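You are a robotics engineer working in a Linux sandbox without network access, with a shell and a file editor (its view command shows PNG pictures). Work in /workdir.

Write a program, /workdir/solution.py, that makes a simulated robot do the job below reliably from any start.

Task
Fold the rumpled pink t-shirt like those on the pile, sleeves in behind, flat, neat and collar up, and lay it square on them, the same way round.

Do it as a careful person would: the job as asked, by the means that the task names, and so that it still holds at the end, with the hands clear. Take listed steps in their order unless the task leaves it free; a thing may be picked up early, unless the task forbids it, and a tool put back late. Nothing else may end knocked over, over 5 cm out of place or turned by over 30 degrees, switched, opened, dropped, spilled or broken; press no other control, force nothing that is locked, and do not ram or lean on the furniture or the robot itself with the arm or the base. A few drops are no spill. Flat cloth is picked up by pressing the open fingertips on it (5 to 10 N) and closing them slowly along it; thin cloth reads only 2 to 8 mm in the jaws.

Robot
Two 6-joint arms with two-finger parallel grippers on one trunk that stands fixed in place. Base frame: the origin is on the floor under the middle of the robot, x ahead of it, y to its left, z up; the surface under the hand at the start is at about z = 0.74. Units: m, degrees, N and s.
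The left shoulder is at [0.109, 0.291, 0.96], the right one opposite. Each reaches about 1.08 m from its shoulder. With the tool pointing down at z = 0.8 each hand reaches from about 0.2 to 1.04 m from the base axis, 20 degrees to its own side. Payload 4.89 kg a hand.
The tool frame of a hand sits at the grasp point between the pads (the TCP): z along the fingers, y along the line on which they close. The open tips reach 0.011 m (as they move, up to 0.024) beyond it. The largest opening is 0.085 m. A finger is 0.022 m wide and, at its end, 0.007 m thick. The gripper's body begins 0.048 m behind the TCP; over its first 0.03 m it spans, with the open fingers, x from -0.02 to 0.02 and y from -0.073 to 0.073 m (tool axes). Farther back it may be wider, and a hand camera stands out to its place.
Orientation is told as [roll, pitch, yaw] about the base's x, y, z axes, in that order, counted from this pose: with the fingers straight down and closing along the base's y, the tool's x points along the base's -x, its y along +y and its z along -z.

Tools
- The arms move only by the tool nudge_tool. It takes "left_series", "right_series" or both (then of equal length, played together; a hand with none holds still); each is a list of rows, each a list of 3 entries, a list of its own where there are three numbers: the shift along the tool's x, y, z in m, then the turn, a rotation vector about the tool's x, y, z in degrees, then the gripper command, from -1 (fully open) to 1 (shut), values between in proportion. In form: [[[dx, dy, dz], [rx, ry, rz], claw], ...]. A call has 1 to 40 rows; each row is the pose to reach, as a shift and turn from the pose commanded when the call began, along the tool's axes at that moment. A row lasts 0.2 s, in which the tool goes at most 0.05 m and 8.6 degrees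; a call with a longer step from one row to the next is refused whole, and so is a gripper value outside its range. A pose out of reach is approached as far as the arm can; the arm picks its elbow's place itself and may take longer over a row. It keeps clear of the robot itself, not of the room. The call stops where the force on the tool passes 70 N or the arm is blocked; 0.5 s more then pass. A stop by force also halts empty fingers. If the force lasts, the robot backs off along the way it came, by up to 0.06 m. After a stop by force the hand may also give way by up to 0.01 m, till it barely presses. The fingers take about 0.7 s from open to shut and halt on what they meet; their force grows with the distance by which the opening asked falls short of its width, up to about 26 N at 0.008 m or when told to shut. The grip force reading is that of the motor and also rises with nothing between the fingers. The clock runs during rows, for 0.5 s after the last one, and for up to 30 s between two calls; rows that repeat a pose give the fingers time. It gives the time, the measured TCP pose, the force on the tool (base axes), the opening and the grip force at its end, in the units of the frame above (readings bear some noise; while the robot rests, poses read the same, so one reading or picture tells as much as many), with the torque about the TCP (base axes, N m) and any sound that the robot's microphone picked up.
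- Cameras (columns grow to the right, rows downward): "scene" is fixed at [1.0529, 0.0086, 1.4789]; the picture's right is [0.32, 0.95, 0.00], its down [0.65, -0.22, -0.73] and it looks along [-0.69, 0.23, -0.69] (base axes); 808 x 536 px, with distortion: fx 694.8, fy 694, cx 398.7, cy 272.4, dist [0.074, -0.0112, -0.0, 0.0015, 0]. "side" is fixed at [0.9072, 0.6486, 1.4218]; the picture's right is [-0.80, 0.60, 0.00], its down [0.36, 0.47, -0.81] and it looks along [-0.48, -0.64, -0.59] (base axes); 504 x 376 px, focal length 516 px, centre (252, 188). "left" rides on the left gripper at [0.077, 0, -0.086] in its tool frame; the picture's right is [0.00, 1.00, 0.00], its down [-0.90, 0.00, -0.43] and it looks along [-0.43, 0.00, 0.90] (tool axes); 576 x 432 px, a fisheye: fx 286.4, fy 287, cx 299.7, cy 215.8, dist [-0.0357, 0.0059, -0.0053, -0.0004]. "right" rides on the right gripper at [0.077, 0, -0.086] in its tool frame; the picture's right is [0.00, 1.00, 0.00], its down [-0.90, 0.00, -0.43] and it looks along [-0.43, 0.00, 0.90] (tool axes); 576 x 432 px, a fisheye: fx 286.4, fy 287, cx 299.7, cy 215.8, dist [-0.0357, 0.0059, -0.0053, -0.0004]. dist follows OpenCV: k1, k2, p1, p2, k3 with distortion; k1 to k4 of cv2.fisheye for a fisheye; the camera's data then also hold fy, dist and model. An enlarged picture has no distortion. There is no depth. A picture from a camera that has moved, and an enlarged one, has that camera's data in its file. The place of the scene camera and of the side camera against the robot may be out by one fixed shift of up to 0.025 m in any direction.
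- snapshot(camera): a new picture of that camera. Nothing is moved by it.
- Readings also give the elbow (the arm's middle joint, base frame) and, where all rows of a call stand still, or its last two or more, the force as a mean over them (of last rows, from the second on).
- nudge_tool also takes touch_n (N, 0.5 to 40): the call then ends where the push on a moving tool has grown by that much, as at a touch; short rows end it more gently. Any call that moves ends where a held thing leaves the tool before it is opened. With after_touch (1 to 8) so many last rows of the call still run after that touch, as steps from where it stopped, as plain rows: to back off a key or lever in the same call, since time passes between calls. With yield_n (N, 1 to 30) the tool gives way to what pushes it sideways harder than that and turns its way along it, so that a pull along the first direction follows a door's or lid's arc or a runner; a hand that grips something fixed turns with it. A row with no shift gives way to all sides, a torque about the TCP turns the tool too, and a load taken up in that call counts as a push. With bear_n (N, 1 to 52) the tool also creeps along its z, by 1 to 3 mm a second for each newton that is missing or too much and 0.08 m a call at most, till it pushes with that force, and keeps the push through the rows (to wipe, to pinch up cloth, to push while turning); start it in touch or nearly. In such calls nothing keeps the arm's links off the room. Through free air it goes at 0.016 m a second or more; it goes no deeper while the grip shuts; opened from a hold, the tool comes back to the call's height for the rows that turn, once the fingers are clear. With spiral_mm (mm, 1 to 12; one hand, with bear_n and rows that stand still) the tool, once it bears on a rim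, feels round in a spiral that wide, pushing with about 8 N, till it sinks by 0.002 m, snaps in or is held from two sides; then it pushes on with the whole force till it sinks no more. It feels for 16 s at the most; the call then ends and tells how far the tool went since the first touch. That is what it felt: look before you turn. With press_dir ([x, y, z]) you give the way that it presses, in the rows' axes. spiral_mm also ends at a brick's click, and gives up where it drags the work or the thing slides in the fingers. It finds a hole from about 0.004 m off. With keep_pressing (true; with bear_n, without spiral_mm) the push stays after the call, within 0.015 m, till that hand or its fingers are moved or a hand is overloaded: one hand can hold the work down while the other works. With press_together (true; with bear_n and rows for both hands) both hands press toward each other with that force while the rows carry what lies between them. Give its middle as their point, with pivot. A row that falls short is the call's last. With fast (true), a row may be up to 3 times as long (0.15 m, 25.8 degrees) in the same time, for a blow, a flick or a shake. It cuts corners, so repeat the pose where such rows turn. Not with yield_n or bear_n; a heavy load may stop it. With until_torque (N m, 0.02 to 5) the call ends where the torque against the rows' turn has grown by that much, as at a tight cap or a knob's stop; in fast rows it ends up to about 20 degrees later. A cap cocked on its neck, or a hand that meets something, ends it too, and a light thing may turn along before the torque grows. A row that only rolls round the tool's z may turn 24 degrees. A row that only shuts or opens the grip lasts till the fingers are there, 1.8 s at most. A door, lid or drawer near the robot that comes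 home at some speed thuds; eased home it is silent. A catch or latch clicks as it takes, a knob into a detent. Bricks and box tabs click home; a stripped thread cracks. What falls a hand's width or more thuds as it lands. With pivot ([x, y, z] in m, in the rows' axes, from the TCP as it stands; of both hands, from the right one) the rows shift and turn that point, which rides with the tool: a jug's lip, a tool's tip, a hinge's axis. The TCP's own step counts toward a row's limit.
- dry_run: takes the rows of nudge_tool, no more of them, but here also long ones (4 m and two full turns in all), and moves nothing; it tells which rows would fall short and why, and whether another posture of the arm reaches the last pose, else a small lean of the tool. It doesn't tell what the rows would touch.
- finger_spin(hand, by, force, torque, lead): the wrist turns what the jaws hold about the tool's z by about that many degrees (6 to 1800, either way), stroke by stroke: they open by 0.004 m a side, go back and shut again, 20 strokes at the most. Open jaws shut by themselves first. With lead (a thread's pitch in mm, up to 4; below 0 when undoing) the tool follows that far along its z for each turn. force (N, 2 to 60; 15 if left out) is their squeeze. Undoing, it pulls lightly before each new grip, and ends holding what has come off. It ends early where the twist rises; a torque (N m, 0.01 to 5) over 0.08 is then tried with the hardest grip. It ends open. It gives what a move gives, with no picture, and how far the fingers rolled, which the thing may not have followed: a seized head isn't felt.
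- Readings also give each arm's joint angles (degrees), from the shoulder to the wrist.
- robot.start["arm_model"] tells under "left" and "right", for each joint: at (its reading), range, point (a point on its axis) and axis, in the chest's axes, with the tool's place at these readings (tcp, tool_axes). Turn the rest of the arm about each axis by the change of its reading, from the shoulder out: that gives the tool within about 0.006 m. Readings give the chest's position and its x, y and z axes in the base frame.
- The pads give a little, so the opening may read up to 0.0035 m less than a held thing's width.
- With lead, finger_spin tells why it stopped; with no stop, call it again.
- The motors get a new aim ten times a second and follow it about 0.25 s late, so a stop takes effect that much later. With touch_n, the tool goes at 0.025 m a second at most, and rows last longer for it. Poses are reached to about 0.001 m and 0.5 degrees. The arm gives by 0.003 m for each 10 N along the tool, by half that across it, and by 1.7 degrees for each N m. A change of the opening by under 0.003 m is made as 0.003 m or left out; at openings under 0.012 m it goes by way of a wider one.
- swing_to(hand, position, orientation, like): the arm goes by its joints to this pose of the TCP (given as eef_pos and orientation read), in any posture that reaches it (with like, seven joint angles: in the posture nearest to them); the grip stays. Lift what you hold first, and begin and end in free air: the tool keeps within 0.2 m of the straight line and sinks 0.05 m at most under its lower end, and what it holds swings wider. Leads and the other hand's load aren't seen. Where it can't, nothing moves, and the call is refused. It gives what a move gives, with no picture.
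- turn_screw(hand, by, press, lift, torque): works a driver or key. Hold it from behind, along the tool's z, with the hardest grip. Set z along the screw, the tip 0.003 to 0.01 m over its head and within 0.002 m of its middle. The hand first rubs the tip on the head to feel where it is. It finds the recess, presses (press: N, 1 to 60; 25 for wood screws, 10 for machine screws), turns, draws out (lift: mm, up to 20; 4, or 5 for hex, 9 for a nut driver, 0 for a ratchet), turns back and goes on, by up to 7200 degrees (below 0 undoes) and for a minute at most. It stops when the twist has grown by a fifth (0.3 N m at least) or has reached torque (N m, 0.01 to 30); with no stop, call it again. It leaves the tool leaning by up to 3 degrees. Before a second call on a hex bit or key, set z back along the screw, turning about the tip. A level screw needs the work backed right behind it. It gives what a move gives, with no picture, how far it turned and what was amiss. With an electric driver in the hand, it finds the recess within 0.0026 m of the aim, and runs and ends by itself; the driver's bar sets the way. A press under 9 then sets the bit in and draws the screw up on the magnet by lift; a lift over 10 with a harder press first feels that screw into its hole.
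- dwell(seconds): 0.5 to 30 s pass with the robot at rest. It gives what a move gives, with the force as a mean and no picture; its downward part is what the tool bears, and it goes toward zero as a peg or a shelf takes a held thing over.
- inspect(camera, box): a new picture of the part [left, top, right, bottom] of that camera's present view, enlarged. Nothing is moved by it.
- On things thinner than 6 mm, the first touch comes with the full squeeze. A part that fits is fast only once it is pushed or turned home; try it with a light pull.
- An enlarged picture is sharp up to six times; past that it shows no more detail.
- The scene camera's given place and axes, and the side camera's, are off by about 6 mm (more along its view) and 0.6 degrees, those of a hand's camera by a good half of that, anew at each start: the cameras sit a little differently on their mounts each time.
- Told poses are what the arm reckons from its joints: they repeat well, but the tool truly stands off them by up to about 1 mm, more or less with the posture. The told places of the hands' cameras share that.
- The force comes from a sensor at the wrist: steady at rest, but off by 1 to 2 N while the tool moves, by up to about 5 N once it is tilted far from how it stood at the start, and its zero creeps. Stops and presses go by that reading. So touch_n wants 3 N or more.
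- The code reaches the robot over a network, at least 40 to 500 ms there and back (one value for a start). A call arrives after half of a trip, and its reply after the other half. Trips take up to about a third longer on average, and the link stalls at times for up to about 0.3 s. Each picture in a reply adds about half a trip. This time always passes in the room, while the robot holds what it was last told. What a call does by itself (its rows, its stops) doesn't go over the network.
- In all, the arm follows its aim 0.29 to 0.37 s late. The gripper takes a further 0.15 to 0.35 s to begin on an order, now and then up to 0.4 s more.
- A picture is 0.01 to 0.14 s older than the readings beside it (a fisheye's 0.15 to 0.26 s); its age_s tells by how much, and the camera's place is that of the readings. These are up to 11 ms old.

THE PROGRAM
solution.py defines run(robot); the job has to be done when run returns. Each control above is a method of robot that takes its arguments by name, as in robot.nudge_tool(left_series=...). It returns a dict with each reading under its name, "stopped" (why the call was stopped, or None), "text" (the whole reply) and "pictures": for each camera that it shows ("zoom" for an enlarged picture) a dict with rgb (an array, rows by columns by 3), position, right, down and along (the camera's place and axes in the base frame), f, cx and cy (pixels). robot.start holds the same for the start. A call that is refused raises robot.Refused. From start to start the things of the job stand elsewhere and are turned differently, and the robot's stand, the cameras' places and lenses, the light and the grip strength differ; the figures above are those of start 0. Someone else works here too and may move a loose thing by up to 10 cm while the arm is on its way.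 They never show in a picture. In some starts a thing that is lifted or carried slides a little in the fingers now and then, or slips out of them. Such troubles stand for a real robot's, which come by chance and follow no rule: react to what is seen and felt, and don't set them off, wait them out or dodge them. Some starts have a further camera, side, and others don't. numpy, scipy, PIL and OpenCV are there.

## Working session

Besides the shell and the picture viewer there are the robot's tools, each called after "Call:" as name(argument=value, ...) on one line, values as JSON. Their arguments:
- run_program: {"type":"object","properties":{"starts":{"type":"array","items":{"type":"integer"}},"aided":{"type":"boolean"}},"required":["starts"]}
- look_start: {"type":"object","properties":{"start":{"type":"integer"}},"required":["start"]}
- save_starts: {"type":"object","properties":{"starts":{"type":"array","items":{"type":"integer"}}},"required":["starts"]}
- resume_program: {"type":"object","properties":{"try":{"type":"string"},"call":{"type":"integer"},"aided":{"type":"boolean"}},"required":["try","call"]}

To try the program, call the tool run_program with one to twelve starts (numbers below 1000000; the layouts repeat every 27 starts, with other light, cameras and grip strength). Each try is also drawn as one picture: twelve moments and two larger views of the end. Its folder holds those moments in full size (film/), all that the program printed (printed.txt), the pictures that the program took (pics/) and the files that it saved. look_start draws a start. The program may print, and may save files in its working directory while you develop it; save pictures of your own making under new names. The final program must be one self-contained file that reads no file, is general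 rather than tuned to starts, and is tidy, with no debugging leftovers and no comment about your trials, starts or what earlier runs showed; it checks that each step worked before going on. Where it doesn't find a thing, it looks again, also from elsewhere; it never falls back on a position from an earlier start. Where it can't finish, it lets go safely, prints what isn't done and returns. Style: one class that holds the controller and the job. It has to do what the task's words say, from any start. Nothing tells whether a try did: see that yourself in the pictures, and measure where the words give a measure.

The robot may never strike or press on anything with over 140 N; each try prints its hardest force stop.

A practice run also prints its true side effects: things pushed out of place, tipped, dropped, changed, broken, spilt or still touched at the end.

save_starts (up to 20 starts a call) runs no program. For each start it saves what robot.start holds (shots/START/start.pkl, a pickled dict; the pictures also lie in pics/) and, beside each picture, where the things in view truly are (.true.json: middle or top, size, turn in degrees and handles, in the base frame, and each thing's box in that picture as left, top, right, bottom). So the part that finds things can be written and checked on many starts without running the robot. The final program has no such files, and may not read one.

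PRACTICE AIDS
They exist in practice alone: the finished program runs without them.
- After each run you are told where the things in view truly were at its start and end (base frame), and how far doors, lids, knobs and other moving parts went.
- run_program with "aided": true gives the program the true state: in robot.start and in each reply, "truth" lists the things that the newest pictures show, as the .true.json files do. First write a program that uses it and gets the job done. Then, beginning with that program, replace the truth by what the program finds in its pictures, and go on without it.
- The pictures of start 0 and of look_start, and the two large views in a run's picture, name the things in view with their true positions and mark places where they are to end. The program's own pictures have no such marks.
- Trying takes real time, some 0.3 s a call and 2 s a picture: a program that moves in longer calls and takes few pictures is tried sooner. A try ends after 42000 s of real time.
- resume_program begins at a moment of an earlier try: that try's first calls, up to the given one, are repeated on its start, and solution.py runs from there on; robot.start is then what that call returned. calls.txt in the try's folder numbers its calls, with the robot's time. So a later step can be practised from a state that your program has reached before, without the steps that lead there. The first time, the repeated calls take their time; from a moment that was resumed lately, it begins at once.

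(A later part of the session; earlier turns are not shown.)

```bash
cd /workdir; cat dev/fit.py; cat dev/cal.py
```

```text
# Half of a t-shirt's pattern: across from its middle, up from its hem.
HEM, ARMPIT, CUFF, TIP, SHOULDER, COLLAR, NECK = np.array(
    [[0.147, 0.0], [0.147, 0.255], [0.188, 0.222], [0.245, 0.297], [0.142, 0.378], [0.052, 0.425], [0.0, 0.412]])
MIRROR = np.array([-1.0, 1.0])
MIDDLE = np.array([0.0, 0.22])


def whole(half):
    half = np.array(half)
    return np.vstack([half, (half * MIRROR)[::-1]])


def resample(ring, count):
    ring = np.vstack([ring, ring[:1]])
    s = np.r_[0, np.cumsum(np.linalg.norm(np.diff(ring, axis=0), axis=1))]
    t = np.linspace(0, s[-1], count, endpoint=False)
    return np.c_[np.interp(t, s, ring[:, 0]), np.interp(t, s, ring[:, 1])]


def contour(grid, mask):
    ring = max(cv2.findContours(mask.astype("u1"), cv2.RETR_EXTERNAL, cv2.CHAIN_APPROX_NONE)[0], key=len)
    return grid.low + grid.cell * ring[:, 0, ::-1]


def cplx(p):
    p = np.asarray(p, float)
    return p[..., 0] + 1j * p[..., 1]


def flat(z):
    return np.stack([np.real(z), np.imag(z)], -1)


def lookup(grid, field, z):
    i = np.clip(((z.real - grid.low[0]) / grid.cell + 0.5).astype("i4"), 0, grid.shape[0] - 1)
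    j = np.clip(((z.imag - grid.low[1]) / grid.cell + 0.5).astype("i4"), 0, grid.shape[1] - 1)
    return field[i, j]


def outside(grid, mask):
    return (ndimage.distance_transform_edt(~mask) * grid.cell).astype("f4")


class Pattern:
    """Explains an outline on the table as the shirt's pattern, folded along up to two lines.

    A lay is a row (x, y, turn, then a normal's angle and an offset for each fold line); points are complex numbers.
    """

    def __init__(self):
        self.grid = g = Grid([-0.6, -0.4], [0.6, 0.8], 0.003)
        self.ring = whole([HEM, ARMPIT, CUFF, TIP, SHOULDER, COLLAR, NECK])
        body = whole([HEM, ARMPIT, SHOULDER, COLLAR, NECK])
        self.cloth = g.fill(self.ring)
        armhole = np.linalg.norm(np.stack([abs(g.xy[..., 0]), g.xy[..., 1]], -1) - (ARMPIT + SHOULDER) / 2, axis=-1)
        self.off_cloth = outside(g, self.cloth)
        self.off = np.minimum(self.off_cloth, 0.008 + np.maximum(armhole - 0.125, 0)).astype("f4")
        sleeve = resample(np.array([ARMPIT, CUFF, TIP, SHOULDER]), 14)[1:-4]
        self.points = cplx(np.vstack([resample(body, 70), sleeve, sleeve * MIRROR])).astype("c8")
        self.weights = np.r_[np.ones(70), np.full(2 * len(sleeve), 0.35)].astype("f4")

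    @staticmethod
    def creases(lays):
        for k in range(3, lays.shape[1], 2):
            yield np.exp(1j * lays[:, k:k + 1]).astype("c8"), lays[:, k + 1:k + 2].astype("f4")

    def forward(self, lays, z):
        z = (z - cplx(MIDDLE)).astype("c8")[None]
        for n, d in self.creases(lays):
            z = z - 2 * n * np.maximum((z * n.conj()).real - d, 0)
        return z * np.exp(1j * lays[:, 2:3]).astype("c8") + cplx(lays[:, :2]).astype("c8")[:, None]

    def backward(self, lays, z):
        """The pattern points that lie at z, layer by layer, each with how far z is beyond the folds."""
        z = (z.astype("c8")[None] - cplx(lays[:, :2]).astype("c8")[:, None]) * np.exp(-1j * lays[:, 2:3]).astype("c8")
        layers = [(z, np.float32(0))]
        for n, d in list(self.creases(lays))[::-1]:
            unfolded = []
            for z, beyond in layers:
                s = (z * n.conj()).real - d
                beyond = np.maximum(beyond, s)
                unfolded += [(z, beyond), (z - 2 * n * s, beyond)]
            layers = unfolded
        return [(z + np.complex64(cplx(MIDDLE)), beyond) for z, beyond in layers]

    def misfit(self, lays, grid, off_mask, rim):
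        over = np.minimum(lookup(grid, off_mask, self.forward(lays, self.points)), 0.05)
        bare = np.min([np.maximum(lookup(self.grid, self.off, z), b) for z, b in self.backward(lays, rim)], 0)
        bare = np.minimum(bare, 0.05)
        return np.sqrt((over * over) @ self.weights / self.weights.sum() + 2 * (bare * bare).mean(1))

    def fit(self, grid, mask, folds, seeds=6000, keep=48):
        """The best lays with so many folds, and their misfits."""
        rng = np.random.default_rng(folds)
        off_mask = outside(grid, mask)
        rim = cplx(resample(contour(grid, mask), 90))
        lays = np.zeros((seeds, 3 + 2 * folds))
        lays[:, 2] = rng.uniform(0, 2 * np.pi, seeds)
        lays[:, 3::2] = rng.uniform(0, 2 * np.pi, (seeds, folds))
        lays[:, 4::2] = rng.uniform(0, 0.2, (seeds, folds))
        z = flat(self.forward(lays, self.points))
        edge = flat(rim)
        lays[:, :2] = (edge.max(0) + edge.min(0)) / 2 - (z.max(1) + z.min(1)) / 2
        cost = self.misfit(lays, grid, off_mask, rim)
        scale = np.array([0.01, 0.01, 0.07] + [0.1, 0.012] * folds)
        for count, rounds, tries, step in ((6 * keep, 8, 10, 1.3), (keep, 10, 24, 0.7), (keep // 4, 14, 40, 0.3)):
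            best = np.argsort(cost)[:count]
            lays, cost = lays[best], cost[best]
            for _ in range(rounds):
                near = lays[:, None] + step * scale * rng.normal(size=(count, tries, len(scale))) * rng.uniform(0.1, 1, (count, tries, 1))
                c = self.misfit(near.reshape(-1, len(scale)), grid, off_mask, rim).reshape(count, tries)
                i, j = np.arange(count), c.argmin(1)
                better = c[i, j] < cost
                lays[better], cost[better] = near[i, j][better], c[i, j][better]
        best = np.argsort(cost)
        return lays[best], cost[best]
import pickle,re,numpy as np,sys
sys.path.insert(0,'/workdir/dev')
from core import *
def links(hand,p,R,opening=0.045):
    S=np.array([0.06,0.42*SIDE[hand],0.22]); z=R[:,2]
    wrist=p-0.242*z; w=wrist-S
    e=at(along(bearing(w)+SIDE[hand]*np.degrees(np.arcsin(min(1,0.134/np.hypot(*w[:2]))))),0)
    n=-SIDE[hand]*np.cross(UP,e); a=unit(np.cross(z,np.cross(UP,e)))
    w2=wrist-0.1*a; w1=w2-0.134*n; c=w1-S; d=np.linalg.norm(c)
    x=(d*d+0.425**2-0.392**2)/(2*d); up=unit(np.cross(c,np.cross(UP,c)))
    E=S+x*c/d+np.sqrt(max(0.425**2-x*x,0))*up
    return dict(upper=(S+.138*n,E+.138*n,.055),elbow=(E+.16*n,E-.02*n,.06),fore=(E,w1,.04),w1=(w1-.03*n,w2,.042),w2=(w2-.04*a,wrist,.042),w3=(wrist-.04*z,p-.09*z,.042),
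      grip=(p-.06*z-.035*R[:,1],p-.06*z+.035*R[:,1],.03),fing=(p+.01*z-.022*R[:,1],p+.01*z+.022*R[:,1],.012),cam=(p+R@[.04,0,-.11],p+R@[.077,0,-.1],.03))
def seg(A,B):
    t=np.linspace(0,1,12)[:,None]; P=A[0]+t*(A[1]-A[0]); d=B[1]-B[0]
    s=np.clip((P-B[0])@d/(d@d),0,1)[:,None]
    return np.linalg.norm(P-B[0]-s*d,axis=1).min()-A[2]-B[2]
def gap(l,r):
    L,Rr=links('left',*l),links('right',*r)
    return min((seg(L[i],Rr[j]),i,j) for i in L for j in Rr)
if __name__=='__main__':
  hit=[];free=[];body=[]
  for f in ('006_start0','006_start2','007_start1'):
    for rows,t in pickle.load(open(f'runs/{f}/dry.pkl','rb')):
        t=t['text']; m=sorted((int(k),why,h) for h,k,why in re.findall(r'(\w+) hand would.*?\(row (\d+): ([^;(]*)',t))
        if not m: free.append(min(gap(rows['left'][k],rows['right'][k]) for k in range(3,40,4)))
        elif 'other' in m[0][1]: k=m[0][0]-1; hit.append(gap(rows['left'][k],rows['right'][k]))
        elif 'body' in m[0][1]:
            k=m[0][0]-1; h=m[0][2]; L=links(h,*rows[h][k]); p,R=rows[h][k]
            own=min((seg(L[i],L[j]),i,j) for i in ('grip','cam','fing') for j in ('upper','fore','w1'))
            body.append((h,np.round(p,2),np.round(p-.242*R[:,2],2),np.round(L['w1'][0],2),np.round(L['w2'][0],2),np.round(L['cam'][1],2),round(own[0],3),own[1:]))
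  import collections
  B=collections.defaultdict(list)
  for g,i,j in hit: B[tuple(sorted((i,j)))].append(round(g*1000))
  for k,v in B.items(): print(k,sorted(v))
  print('free',[(round(g*1000),i,j) for g,i,j in sorted(free)[:40]])
  for b in body: print(*b)
```

```bash
cd /workdir; cat dev/e3.py
```

```text
def cross(a, b):
    return a[0] * b[1] - a[1] * b[0]


class Exp(Core):
    # ---- grasping
    def stance(self, hand, xy, closing, play=45, prefer=None, splay=0.0):
        """(yaw, lean) for a pinch at xy with both fingertips on the table, or None."""
        home = self.heading(hand, xy) if prefer is None else prefer
        best = None
        for off in np.arange(-play, play + 1, 7.5):
            for flip in (-180, 0, 180):
                yaw = home + wrap(closing + off - 90 - home, 180) + flip
                for lean in sorted(np.arange(-35, 36, 2.5), key=lambda l: abs(l - splay)):
                    cost = abs(off) + 0.7 * abs(lean - splay) + 0.25 * abs(yaw - home)
                    if best and cost >= best[0]:
                        break
                    if self.slack(hand, at(xy, 0.02), attitude(yaw, lean)) > 0.004:
                        best = (cost, yaw, lean)
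                        break
        return best

    def touch_height(self, hand, R, opening):
        """TCP height at which the lower fingertip meets the table."""
        return self.level[hand] - tip_length(opening) * R[2, 2] + 0.011 * abs(R[2, 0]) + (opening / 2 + 0.007) * abs(R[2, 1])

    def tip_pose(self, hand, xy, R, opening, clear):
        """TCP position that has the middle of the fingertips over xy, `clear` above the table."""
        return at(xy - tip_length(opening) * R[:2, 2], self.touch_height(hand, R, opening) + clear)

    def pinch(self, grips, opening=0.045, layers=1, above=0.06, tag="pinch"):
        """grips: hand -> (xy, tool axes)"""
        ways = {}
        for h, (xy, R) in grips.items():
            clear = 0.0012 * (layers - 1)
            low = self.tip_pose(h, xy, R, opening, clear)
            shut = at(low, self.touch_height(h, R, 0.015) + clear)
            jog = 0.0012 * unit(at(R[:2, 0], 0))
            start = self.pos(h)
            way = [(start + UP * max(0, 0.1 - start[2]), None, None)] if min(self.pos(k)[2] for k in grips) < 0.09 else []
            ways[h] = way + [(low + above * UP, R, opening), (low + 0.012 * UP, None, None, 2), (low + 0.002 * UP,), (low,), (low + jog,),
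                       (low, None, 0.65 * opening), ((low + shut) / 2 + jog, None, 0.3 * opening), (shut, None, 0.0), (shut + jog,), (shut,)]
            self.yaw[h] = bearing(np.cross(R[:, 1], UP))
        ok = self.move(ways, speed=0.45, tag=tag)
        return ok and all(self.holds(h) for h in grips)

    def holds(self, hand):
        return self.width(hand) > 0.0008

    def let_go(self, sweeps, opening=0.03, tag="let go"):
        ways = {}
        for h, d in sweeps.items():
            p = self.pos(h)
            jog = at(0.0012 * unit(d), 0)
            ways[h] = [(p + jog, None, opening), (p + 2 * jog,), (p + 3 * jog,), (p + at(d, 0.006), None, None, 2), (p + at(1.3 * d, 0.07),)]
        self.move(ways, speed=0.4, tag=tag)

    def carry_pose(self, hand, p, lean=0.0, toward=0.0):
        base = attitude(self.yaw[hand], lean, toward)
        out = bearing(p[:2] - self.shoulder(hand)[:2])
        d = along(out)
        options = [turn([d[1], -d[0], 0], extra) @ base for extra in range(0, 76, 3)]
        options = [R for R in options if R[2, 2] < -0.15]
        R = next((R for R in options if self.slack(hand, p, R) > 0.008), max(options, key=lambda R: self.slack(hand, p, R)))
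        if self.slack(hand, p, R) < 0:
            note("   UNREACHABLE", hand, np.round(p, 3), self.slack(hand, p, R))
        return p, R

    def low_pose(self, hand, xy, clear, lean=0.0, toward=0.0):
        R = self.carry_pose(hand, at(xy, 0.025 + clear), lean, toward)[1]
        return self.tip_pose(hand, xy, R, 0.006, clear), R

    # ---- looking
    def look(self, tag):
        C = np.array([self.near + 0.21, self.mid])
        self.move({h: [(self.pos(h) + 0.08 * UP if self.pos(h)[2] < 0.07 else None, None, OPEN), self.overlook(h, C)] for h in HANDS}, speed=0.6, tag="look")
        pics = [self.picture(h) for h in HANDS]
        mask, rgbs = self.cloth(pics)
        self.keep(tag, pics, mask, rgbs)
        self.rgbs = rgbs
        return mask

    def rim_at(self, mask, xy, radius=0.025):
        """The outline point nearest to xy, and the outward direction there."""
        ring = contour(self.grid, mask)
        p = ring[np.argmin(np.linalg.norm(ring - xy, axis=1))]
        pts = self.grid.xy[mask]
        return p, unit(p - pts[np.linalg.norm(pts - p, axis=1) < radius].mean(0))

    # ---- spreading
    def string_out(self, hand):
        other = OTHER[hand]
        C, way = self.centre, np.array([0.0, SIDE[hand]])
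        p0, q0 = self.pos(hand), self.pos(other)
        self.yaw[hand] += np.clip(wrap(self.heading(hand, C) - self.yaw[hand]), -60, 60)
        top, end = at(C - 0.10 * way, 0.54), at(C + 0.20 * way, 0.14)
        view = self.overlook(other, C - 0.06 * way, 0.40, 0.12)
        wait = (at(C - 0.36 * way - [0.02, 0], 0.33), view[1])
        self.move({hand: [(p0 + 0.002 * UP,), (p0 + 0.02 * UP, None, None, 2), (p0 + 0.15 * UP,), self.carry_pose(hand, top), (top + 0.002 * UP, None, None, 2),
                          self.carry_pose(hand, top - 0.07 * UP), self.carry_pose(hand, (top + end) / 2 - 0.035 * UP) + (None, 3), self.carry_pose(hand, end) + (None, 3)],
                   other: [(q0 + 0.002 * UP, None, OPEN), (q0 + 0.01 * UP,), (q0 + 0.06 * UP,) if q0[2] < 0.3 else (), wait, (), (), (), view]}, speed=0.45, tag="string")
        if not self.holds(hand):
            return None
        pic = self.picture(other)
        mask, rgbs = self.cloth([pic], 0.008)
        pts = self.grid.xy[mask]
        d = np.linalg.norm(pts - end[:2], axis=1) * ((pts - end[:2]) @ way < -0.03)
        tip = pts[np.argmax(d)]
        out = unit(tip - pts[np.linalg.norm(pts - tip, axis=1) < 0.06].mean(0))
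        self.keep("tip", [pic], mask, rgbs, [tip, tip - 0.025 * out])
        note("length", d.max())
        return tip, out, d.max()

    def funnel(self, mask):
        pts = self.grid.xy[mask]
        ring = contour(self.grid, mask)
        c = pts.mean(0)
        for tip in ring[np.argsort(-np.linalg.norm(ring - c, axis=1))][::5]:
            out = unit(tip - c)
            xy = tip - 0.03 * out
            options = [(s[0] - 100 * self.slack(h, at(xy, 0.02), attitude(self.heading(h, xy))), h, s) for h in HANDS if (s := self.stance(h, xy, bearing(out) + 90))]
            if options and xy.min() > 0.02:
                break
        _, hand, s = min(options)
        if not self.pinch({hand: (xy, attitude(*s[1:]))}, 0.05, layers=4, above=0.1):
            return False
        for k in range(2):
            found = self.string_out(hand)
            if not found:
                return False
            tip, out, length = found
            other, xy = OTHER[hand], tip - 0.025 * out
            s = self.stance(other, xy, bearing(out) + 90)
            if not s or length < 0.16 or not self.pinch({other: (xy, attitude(*s[1:]))}, 0.05, layers=2):
                return False
            hand = other
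        for h in HANDS:
            self.yaw[h] += np.clip(wrap(self.heading(h, self.centre) - self.yaw[h]), -30, 30)
        return self.spread(0.37, 0.30, -1, self.near + 0.05, reach=0.11)

    def spread(self, gap, drop, way, finish, reach=0.045, lean=25):
        """Both hands hold the shirt: raise it, pull it taut and lay it by drawing along the table."""
        def spot(h, u):
            return np.array([u, self.mid + SIDE[h] * gap / 2])
        start = finish - way * (drop + 0.04)
        while min(self.slack(h, *self.carry_pose(h, at(spot(h, start), drop + 0.04))) for h in HANDS) < 0.01:
            start -= 0.01
        while way > 0 and min(self.slack(h, at(spot(h, finish), 0.03), attitude(self.yaw[h], 40, bearing(spot(h, finish) - self.shoulder(h)[:2]))) for h in HANDS) < 0.005:
            finish -= 0.01
        hold = np.clip(start, self.near + 0.08, self.near + 0.3)
        self.move({h: [(self.pos(h) + 0.1 * UP,), self.carry_pose(h, at(spot(h, hold), drop + 0.13))] for h in HANDS}, speed=0.35, tag="raise")
        if not all(map(self.holds, HANDS)):
            return False
        self.move({h: [(self.pos(h) + [0, SIDE[h] * reach, 0],)] for h in HANDS}, speed=0.05, touch_n=3, tag="taut")
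        gap = self.pos("left")[1] - self.pos("right")[1] - 0.012
        note("gap", gap)
        toward = 0 if way < 0 else 180
        self.move({h: [self.carry_pose(h, at(spot(h, start), drop + 0.06)),
                       self.carry_pose(h, at(spot(h, start + way * 0.04), drop - 0.01)) + (None, 2),
                       self.carry_pose(h, at(spot(h, finish - way * 0.05), 0.05), lean, toward) + (None, 8),
                       self.low_pose(h, spot(h, finish), 0.004, lean, toward) + (None, 2)] for h in HANDS}, speed=0.3, tag="lay")
        self.let_go({h: np.array([0.025 * way, 0.0]) for h in HANDS})
        return True

    def read(self, mask):
        fits = [self.pattern.fit(self.grid, mask, k, seeds=n) for k, n in enumerate((600, 6000, 14000))]
        scores = [c[0] + 0.0016 * k for k, (l, c) in enumerate(fits)]
        k = int(np.argmin(scores))
        lay = fits[k][0][0]
        note("fits", [round(float(c[0]) * 1000, 1) for l, c in fits], "k", k, np.round(lay, 3).tolist(), "area %.3f white %.4f" % (mask.sum() * 4e-6, self.white.sum() * 4e-6))
        return lay, fits[k][1][0], fits[0][0][0], fits[0][1][0]

    def handles(self, mask, lay, line, ideal):
        """For both halves of the shirt, the best place to take it on this line of the pattern."""
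        P = self.pattern
        found = []
        for side in (1, -1):
            q = np.linspace(line[0], line[1], 16) * [side, 1]
            inward = unit(np.array([line[1][1] - line[0][1], line[0][0] - line[1][0]]))
            inward = inward * np.sign(inward @ (MIDDLE - line[0])) * [side, 1]
            z = P.forward(lay[None], cplx(q))[0]
            best = None
            for i in range(len(q)):
                edge, out = self.rim_at(mask, flat(z[i]))
                off = np.linalg.norm(edge - flat(z[i]))
                probe = cplx(edge - 0.012 * out) + np.array([0, 0.015, -0.015, 0.015j, -0.015j])
                apart = 0.0
                for layer, beyond in P.backward(lay[None], probe):
                    there = (lookup(P.grid, P.off_cloth, layer) < 0.004) & (beyond < 0.004)
                    apart = max(apart, np.max(np.abs(layer - cplx(q[i])) * there))
                cost = abs(abs(q[i][0]) - ideal) + 3 * max(0, off - 0.012) + 3 * max(0, apart - 0.06) + (1 if (edge - 0.015 * out).min() < 0.0 else 0)
                if best is None or cost < best[0]:
                    step = flat(P.forward(lay[None], cplx([q[i] + 0.01 * inward, q[i] + 0.01 * inward - [0.02 * side, 0]]))[0])
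                    best = (cost, q[i], edge, out, bearing(step[1] - step[0]))
            found.append(best)
        return found

    def relay(self, mask, lay, face_up, end):
        plans = []
        for name, line, ideal, bias in (("top", (COLLAR, TIP), self.ideal, 0.0), ("hem", ([0.03, 0.0], HEM), HEM[0], 0.03)):
            pair = sorted(self.handles(mask, lay, np.array(line), ideal), key=lambda f: -f[2][1])
            grips, cost = {}, sum(f[0] for f in pair) + (0 if name == end else 0.08)
            for h, (c, q, edge, out, inner) in zip(HANDS, pair):
                corner = name == "hem" and abs(q[0]) > HEM[0] - 0.02
                xy = edge - (0.012 if corner else 0.004) * out
                s = self.stance(h, xy, bearing(out), 90, prefer=self.heading(h, xy) - 45 * SIDE[h])
                if s:
                    if abs(wrap(s[1] + 90 - bearing(out), 180)) > 40:
                        xy = edge - 0.016 * out
                    grips[h] = (xy, attitude(*s[1:]))
                cost += 0.001 * s[0] if s else 1
            cost += 1 if np.linalg.norm(pair[0][2] - pair[1][2]) < 0.15 else 0
            cost += 0.3 if pair[0][2][1] - pair[1][2][1] < 0.06 else 0
            plans.append((cost, name, pair, grips))
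        cost, name, pair, grips = min(plans, key=lambda p: p[0])
        note("plans", [(p[1], round(p[0], 3), [np.round(f[1], 3).tolist() for f in p[2]]) for p in plans])
        if cost > 0.9:
            return None
        im = self.rgbs[0].copy()
        for p in flat(self.pattern.forward(lay[None], cplx(resample(self.pattern.ring, 300)))[0]):
            im[tuple(np.clip(np.round(self.grid.index(p)).astype(int), 0, np.array(self.grid.shape) - 1))] = 0
        for xy, R in grips.values():
            cv2.line(im, *[tuple(int(c) for c in self.grid.index(xy + s * 0.022 * R[:2, 1])[::-1]) for s in (-1, 1)], (255, 255, 0), 2)
        cv2.imwrite("k%02d_zplan.jpg" % (self.saved - 1), im[::-1, ::-1, ::-1])
        if not self.pinch(grips):
            return False
        for h, f in zip(HANDS, pair):
            twist = wrap(-90 * SIDE[h] - f[4])
            home = self.heading(h, self.centre)
            self.yaw[h] = home + np.clip(wrap(self.yaw[h] - home) + twist, -140, 140)
        far = (pair[0][2][0] + pair[1][2][0]) / 2 > self.grid.xy[mask][:, 0].mean()
        way = -1 if face_up is None or face_up == far else 1
        y = (pair[0][1][1] + pair[1][1][1]) / 2
        drop = y - 0.02 if name == "top" else COLLAR[1] - 0.02
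        lead = COLLAR[1] - drop
        finish = self.near + lead if way < 0 else self.near + drop
        gap = np.linalg.norm(pair[0][1] - pair[1][1]) - 0.07
        note("relay", name, "far", far, "way", way, "gap", gap)
        return self.spread(gap, drop, way, finish)

    # ---- folding
    def frame(self, lay):
        ex, ey = along(np.degrees(lay[2])), along(np.degrees(lay[2]) + 90)
        o = lay[:2] - MIDDLE[1] * ey
        return o, np.array([ex, ey])

    def flap_way(self, h, start, goal, inward, peak, clear, lean=25):
        toward = bearing(-inward)
        way = []
        for s, z, l in ((0.08, 0.45, 0), (0.3, 0.88, 0.2), (0.55, 0.95, 0.5), (0.82, 0.55, 0.9)):
            way.append(self.carry_pose(h, at(start + s * (goal - start), 0.024 + clear + z * peak), l * lean, toward) + (None, 2 if peak > 0.06 else 1))
        return way + [self.low_pose(h, goal, clear, lean, toward) + (None, 2)]

    def side_grips(self, mask, o, E, side):
        q = (contour(self.grid, mask) - o) @ E.T * [side, 1]
        corner = q[np.argmax(q @ [1, -1])]
        level = corner[1] + 0.02
        edge = q[abs(q[:, 1] - level) < 0.004][:, 0].max()
        upper = q[(q[:, 1] > 0.19) & (q[:, 0] > 0.1)]
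        d = unit(TIP - SHOULDER)
        end = upper[upper @ d > (upper @ d).max() - 0.025].mean(0)
        if end[0] < 0.17:
            d = np.array([1.0, 0.0])
            end = np.array([upper[abs(upper[:, 1] - 0.3) < 0.004][:, 0].max(), 0.3])
        note("side", side, "corner", np.round(corner, 3), "edge %.3f" % edge, "cuff", np.round(end, 3))
        return np.array([edge, level]), end, d

    def fold_sides(self, mask, lay):
        o, E = self.frame(lay)
        f = 0.088
        def world(q, side):
            return o + (q * [side, 1]) @ E
        jobs = []
        for side in (1, -1):
            hem, cuff, d = self.side_grips(mask, o, E, side)
            inward = -side * E[0]
            own = "left" if inward[1] < 0 else "right"
            op = 0.035
            held = hem - [0.02, 0]
            jobs.append(dict(kind="hem", own=own, inward=inward, xy=world(held + [op / 2, 0], side), closing=bearing(inward),
                             goal=world(np.array([2 * f - held[0] + 0.004, held[1] - 0.004]), side), peak=0.8 * (held[0] - f)))
            held = cuff - 0.025 * d
            jobs.append(dict(kind="cuff", own=own, inward=inward, xy=world(held + op / 2 * d, side), closing=bearing((d * [side, 1]) @ E),
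                             goal=world(np.array([2 * f - held[0] + 0.006, held[1]]), side), peak=0.75 * (held[0] - f)))
        if self.paired:
            for a, b in (jobs[:2], jobs[2:]):
                nearer, farther = sorted((a, b), key=lambda j: j["xy"][0])
                who = {a["own"]: farther, OTHER[a["own"]]: nearer}
                grips = {}
                for h, j in who.items():
                    if j is nearer and j["kind"] == "cuff":
                        xy = j["xy"] + 0.012 * j["inward"]
                        grips[h] = (xy, attitude(bearing(-j["inward"]) * 0.8, 25))
                    else:
                        grips[h] = (j["xy"], attitude(*self.stance(h, j["xy"], j["closing"])[1:]))
                self.pinch(grips, op)
                for h, j in who.items():
                    if j["kind"] == "cuff" and j is farther:
                        self.yaw[h] += 2 * wrap(bearing(j["inward"]) - j["closing"], 180)
                self.move({h: self.flap_way(h, j["xy"], j["goal"], j["inward"], j["peak"], 0.006) for h, j in who.items()}, speed=0.25, tag="side")
                self.let_go({h: 0.02 * j["inward"] for h, j in who.items()}, 0.025)
                self.look("side")
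        else:
            for kind in ("cuff", "hem"):
                who = {j["own"]: j for j in jobs if j["kind"] == kind}
                self.pinch({h: (j["xy"], attitude(*self.stance(h, j["xy"], j["closing"])[1:])) for h, j in who.items()}, op)
                for h, j in who.items():
                    if kind == "cuff":
                        self.yaw[h] += 2 * wrap(bearing(j["inward"]) - j["closing"], 180)
                    self.move({h: self.flap_way(h, j["xy"], j["goal"], j["inward"], j["peak"], 0.006, 15)}, speed=0.25, tag="side")
                    self.let_go({h: 0.015 * j["inward"]}, 0.025)
                    if h == list(who)[0]:
                        self.move({h: [self.carry_pose(h, self.pos(h) + at(-0.25 * j["inward"] - [0.03, 0], 0.05))]}, speed=0.6, tag="aside")
                self.look("side")
        return o, E

    def fold_half(self, mask, o, E):
        collar_near = E[1][0] < 0
        ahead = -E[1] if collar_near else E[1]
        left = np.array([-ahead[1], ahead[0]])
        ring = contour(self.grid, mask)
        a, b = (ring - o) @ ahead, (ring - o) @ left
        centre = (b.max() + b.min()) / 2 if not collar_near else 0.0
        first, last = a.min(), a.max()
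        note("strip length %.3f width %.3f collar near %s" % (last - first, b.max() - b.min(), collar_near))
        top = 0.222
        crease = first + top if collar_near else last - top
        pull = max(0.0, (o + crease * ahead)[0] - (self.near + 0.06)) if self.near < 0.1 else 0.0
        op = 0.045
        grips, ways, goals = {}, {}, {}
        for h in HANDS:
            lane = centre + SIDE[h] * 0.068
            edge = a[abs(b - lane) < 0.006].min()
            held = edge + 0.03
            xy = o + (held - op / 2) * ahead + lane * left
            yaw = bearing(ahead) - 90 * SIDE[h]
            grips[h] = (xy, attitude(yaw, 12))
            goals[h] = (xy, o + (2 * crease - held - 0.008 - pull) * ahead + lane * left, crease - held)
        self.pinch(grips, op, layers=2)
        for h, (xy, goal, radius) in goals.items():
            splay = bearing(-SIDE[h] * left)
            def pose(p, lean):
                d = 12 * along(splay) - lean * ahead
                return self.carry_pose(h, p, np.linalg.norm(d), bearing(d))
            xy = xy - pull * ahead
            way = [pose(at(xy + 0.02 * ahead, 0.06), 0) + (None, 2 + int(pull / 0.04))]
            for s, z, l in ((0.25, 0.72, 0), (0.5, 0.9, 0), (0.75, 0.65, 8), (0.92, 0.25, 15)):
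                way.append(pose(at(xy + s * (goal - xy), 0.03 + z * radius), l) + (None, 2))
            R = pose(at(goal, 0.035), 15)[1]
            ways[h] = way + [(self.tip_pose(h, goal, R, 0.008, 0.012), R, None, 2)]
        self.move(ways, speed=0.25, tag="half")
        self.let_go({h: 0.02 * ahead for h in HANDS})
        return ahead, collar_near

    def find_pile(self):
        target = self.pile_outline.mean(0)
        pose = self.overlook("left", target, 0.40, -0.03)
        self.move({"left": [pose + (OPEN,)]}, speed=0.5, tag="pile")
        pic = self.picture("left")
        g = Grid(target - 0.25, target + 0.25, 0.002)
        rgb = sample(pic, g.points(0.038))[0]
        blue, pink, white = colours(rgb)
        m = ndimage.binary_fill_holes(opened(pink | white, 4))
        m = min(blobs(opened(m, 12), 5000), key=lambda m: np.linalg.norm(g.xy[m].mean(0) - target))
        (cx, cy), (w, l), ang = cv2.minAreaRect(g.xy[m].astype("f4"))
        ang = wrap(ang + (90 if l > w else 0), 180)
        self.keep("pile", [pic])
        note("pile", cx, cy, w, l, ang)
        return np.array([cx, cy]), along(ang)

    def transfer(self, mask, ahead, face_up):
        h = "left"
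        pts = self.grid.xy[mask]
        rect = cv2.minAreaRect(pts.astype("f4"))
        ahead = along(bearing(ahead) + wrap(rect[2] - bearing(ahead), 90))
        left = np.array([-ahead[1], ahead[0]])
        a, b = pts @ ahead, pts @ left
        mid = (np.percentile(b, 3) + np.percentile(b, 97)) / 2
        lane = abs(b - mid) < 0.012
        note("packet %.3f x %.3f" % (np.ptp(a), np.ptp(b)))
        centre, axis = self.find_pile()
        self.move({"right": [(np.array([self.near + 0.1, 0.0, 0.4]),)]}, speed=0.6)
        op, depth = 0.06, 0.04
        if self.by_collar:
            held = a[lane].max() - depth
            out, hang = ahead, held - a.min()
        else:
            held = a[lane].min() + depth
            out, hang = -ahead, a.max() - held
        xy = held * ahead + mid * left + op / 2 * out
        yaw = bearing(ahead) + (90 if not face_up else -90)
        R = attitude(yaw, self.scoop, bearing(-out))
        self.pinch({h: (xy, R)}, op, layers=2)
        self.yaw[h] = yaw
        way = 1 if self.by_collar else -1
        top = 0.045
        free_end = centre - way * 0.1145 * axis
        finish = free_end + way * hang * axis
        start = free_end - way * 0.015 * axis
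        toward = bearing(-way * axis)
        up = [self.carry_pose(h, at(xy - 0.1 * out, top + hang + 0.06)) + (None, 5)]
        self.yaw[h] = bearing(axis) - 90
        self.move({h: up + [self.carry_pose(h, at(start, top + hang + 0.05), 10, toward) + (None, 10)]}, speed=0.3, tag="carry")
        self.keep("carry", [self.picture(c) for c in ("scene", "side", "right")])
        self.move({h: [self.carry_pose(h, at(start + way * 0.03 * axis, top + hang), 15, toward) + (None, 2),
                       self.carry_pose(h, at(finish - way * 0.03 * axis, top + 0.06), 25, toward) + (None, 6),
                       self.low_pose(h, finish, top + 0.006, 25, toward) + (None, 2)]}, speed=0.25, tag="place")
        self.let_go({h: 0.02 * way * axis}, 0.04)
        self.move({h: [(self.pos(h) + 0.2 * UP,)]}, speed=0.5)
        self.find_pile()

    def drop(self):
        holding = [h for h in HANDS if self.grip[h] < 0.02]
        if holding:
            self.move({h: [(None, None, OPEN)] for h in holding}, tag="drop")

    def go(self, n, v):
        self.paired, self.by_collar, self.scoop = v % 2, (v // 2) % 2, (10, 25, 18)[v % 3]
        self.ideal = (0.14, 0.17, 0.155)[v % 3]
        note("variant", v, "paired", self.paired, "collar", self.by_collar, "scoop", self.scoop, "ideal", self.ideal)
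        self.pattern, self.yaw = Pattern(), {}
        self.survey()
        robot = self.local([0, 0, 0])[:2]
        fwd = self.axes[0, :2]
        self.near = 0.03
        self.mid = float(np.clip((robot + 0.85 * fwd)[1], 0.245, max(0.245, self.span - 0.26)))
        while (np.array([self.near, self.mid]) - robot) @ fwd < 0.40:
            self.near += 0.01
        self.centre = np.array([self.near + 0.18, self.mid])
        note("near", self.near, "mid", self.mid)
        pics = []
        for yaw, back, z in ((-45, 0.05, 0.36), (0, 0.2, 0.32), (45, 0.08, 0.42)):
            self.move({h: [self.carry_pose(h, at(self.centre + [-back, 0.2 * SIDE[h]], z)) for self.yaw[h] in [yaw + bearing(fwd)]] for h in HANDS}, speed=0.5, tag="calib")
            self.keep("calib", [self.picture(h) for h in HANDS])
        for h in HANDS:
            ok = [p for p in self.bare if p[1] < self.span - 0.04 and p[0] > self.near and self.slack(h, at(p, 0.02), attitude(self.heading(h, p))) > 0.02]
            self.feel_table({h: min(ok, key=lambda p: np.linalg.norm(p - self.centre - [0, 0.15 * SIDE[h]]))})
        relays = 0
        for k in range(7):
            mask = self.look("state")
            lay, misfit, flat_lay, flat_misfit = self.read(mask)
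            area = mask.sum() * 4e-6
            face_up = bool(self.white.sum() * 4e-6 > 0.002) if area > 0.105 else None
            if flat_misfit < (0.0075 if relays < 3 else 0.011) and face_up is False:
                break
            done = None
            if misfit < 0.009 and area > 0.06:
                relays += 1
                done = self.relay(mask, lay, face_up, "top")
            if done is None:
                done = self.funnel(mask)
            if not done:
                note("FAILED")
                self.drop()
        else:
            return
        o, E = self.fold_sides(mask, flat_lay)
        mask = self.cloth([self.picture(h) for h in HANDS])[0]
        ahead, face_up = self.fold_half(mask, o, E)
        mask = self.look("packet")
        self.transfer(mask, ahead, face_up)


BATCH = [0, 1, 2, 3, 4, 6, 9, 13, 14, 16, 22, 25]


def run(robot):
    n = IDS.get(tuple(robot.start["left_eef_pos"][:2]), 0)
    Exp(robot).go(n, BATCH.index(n) if n in BATCH else 0)
```

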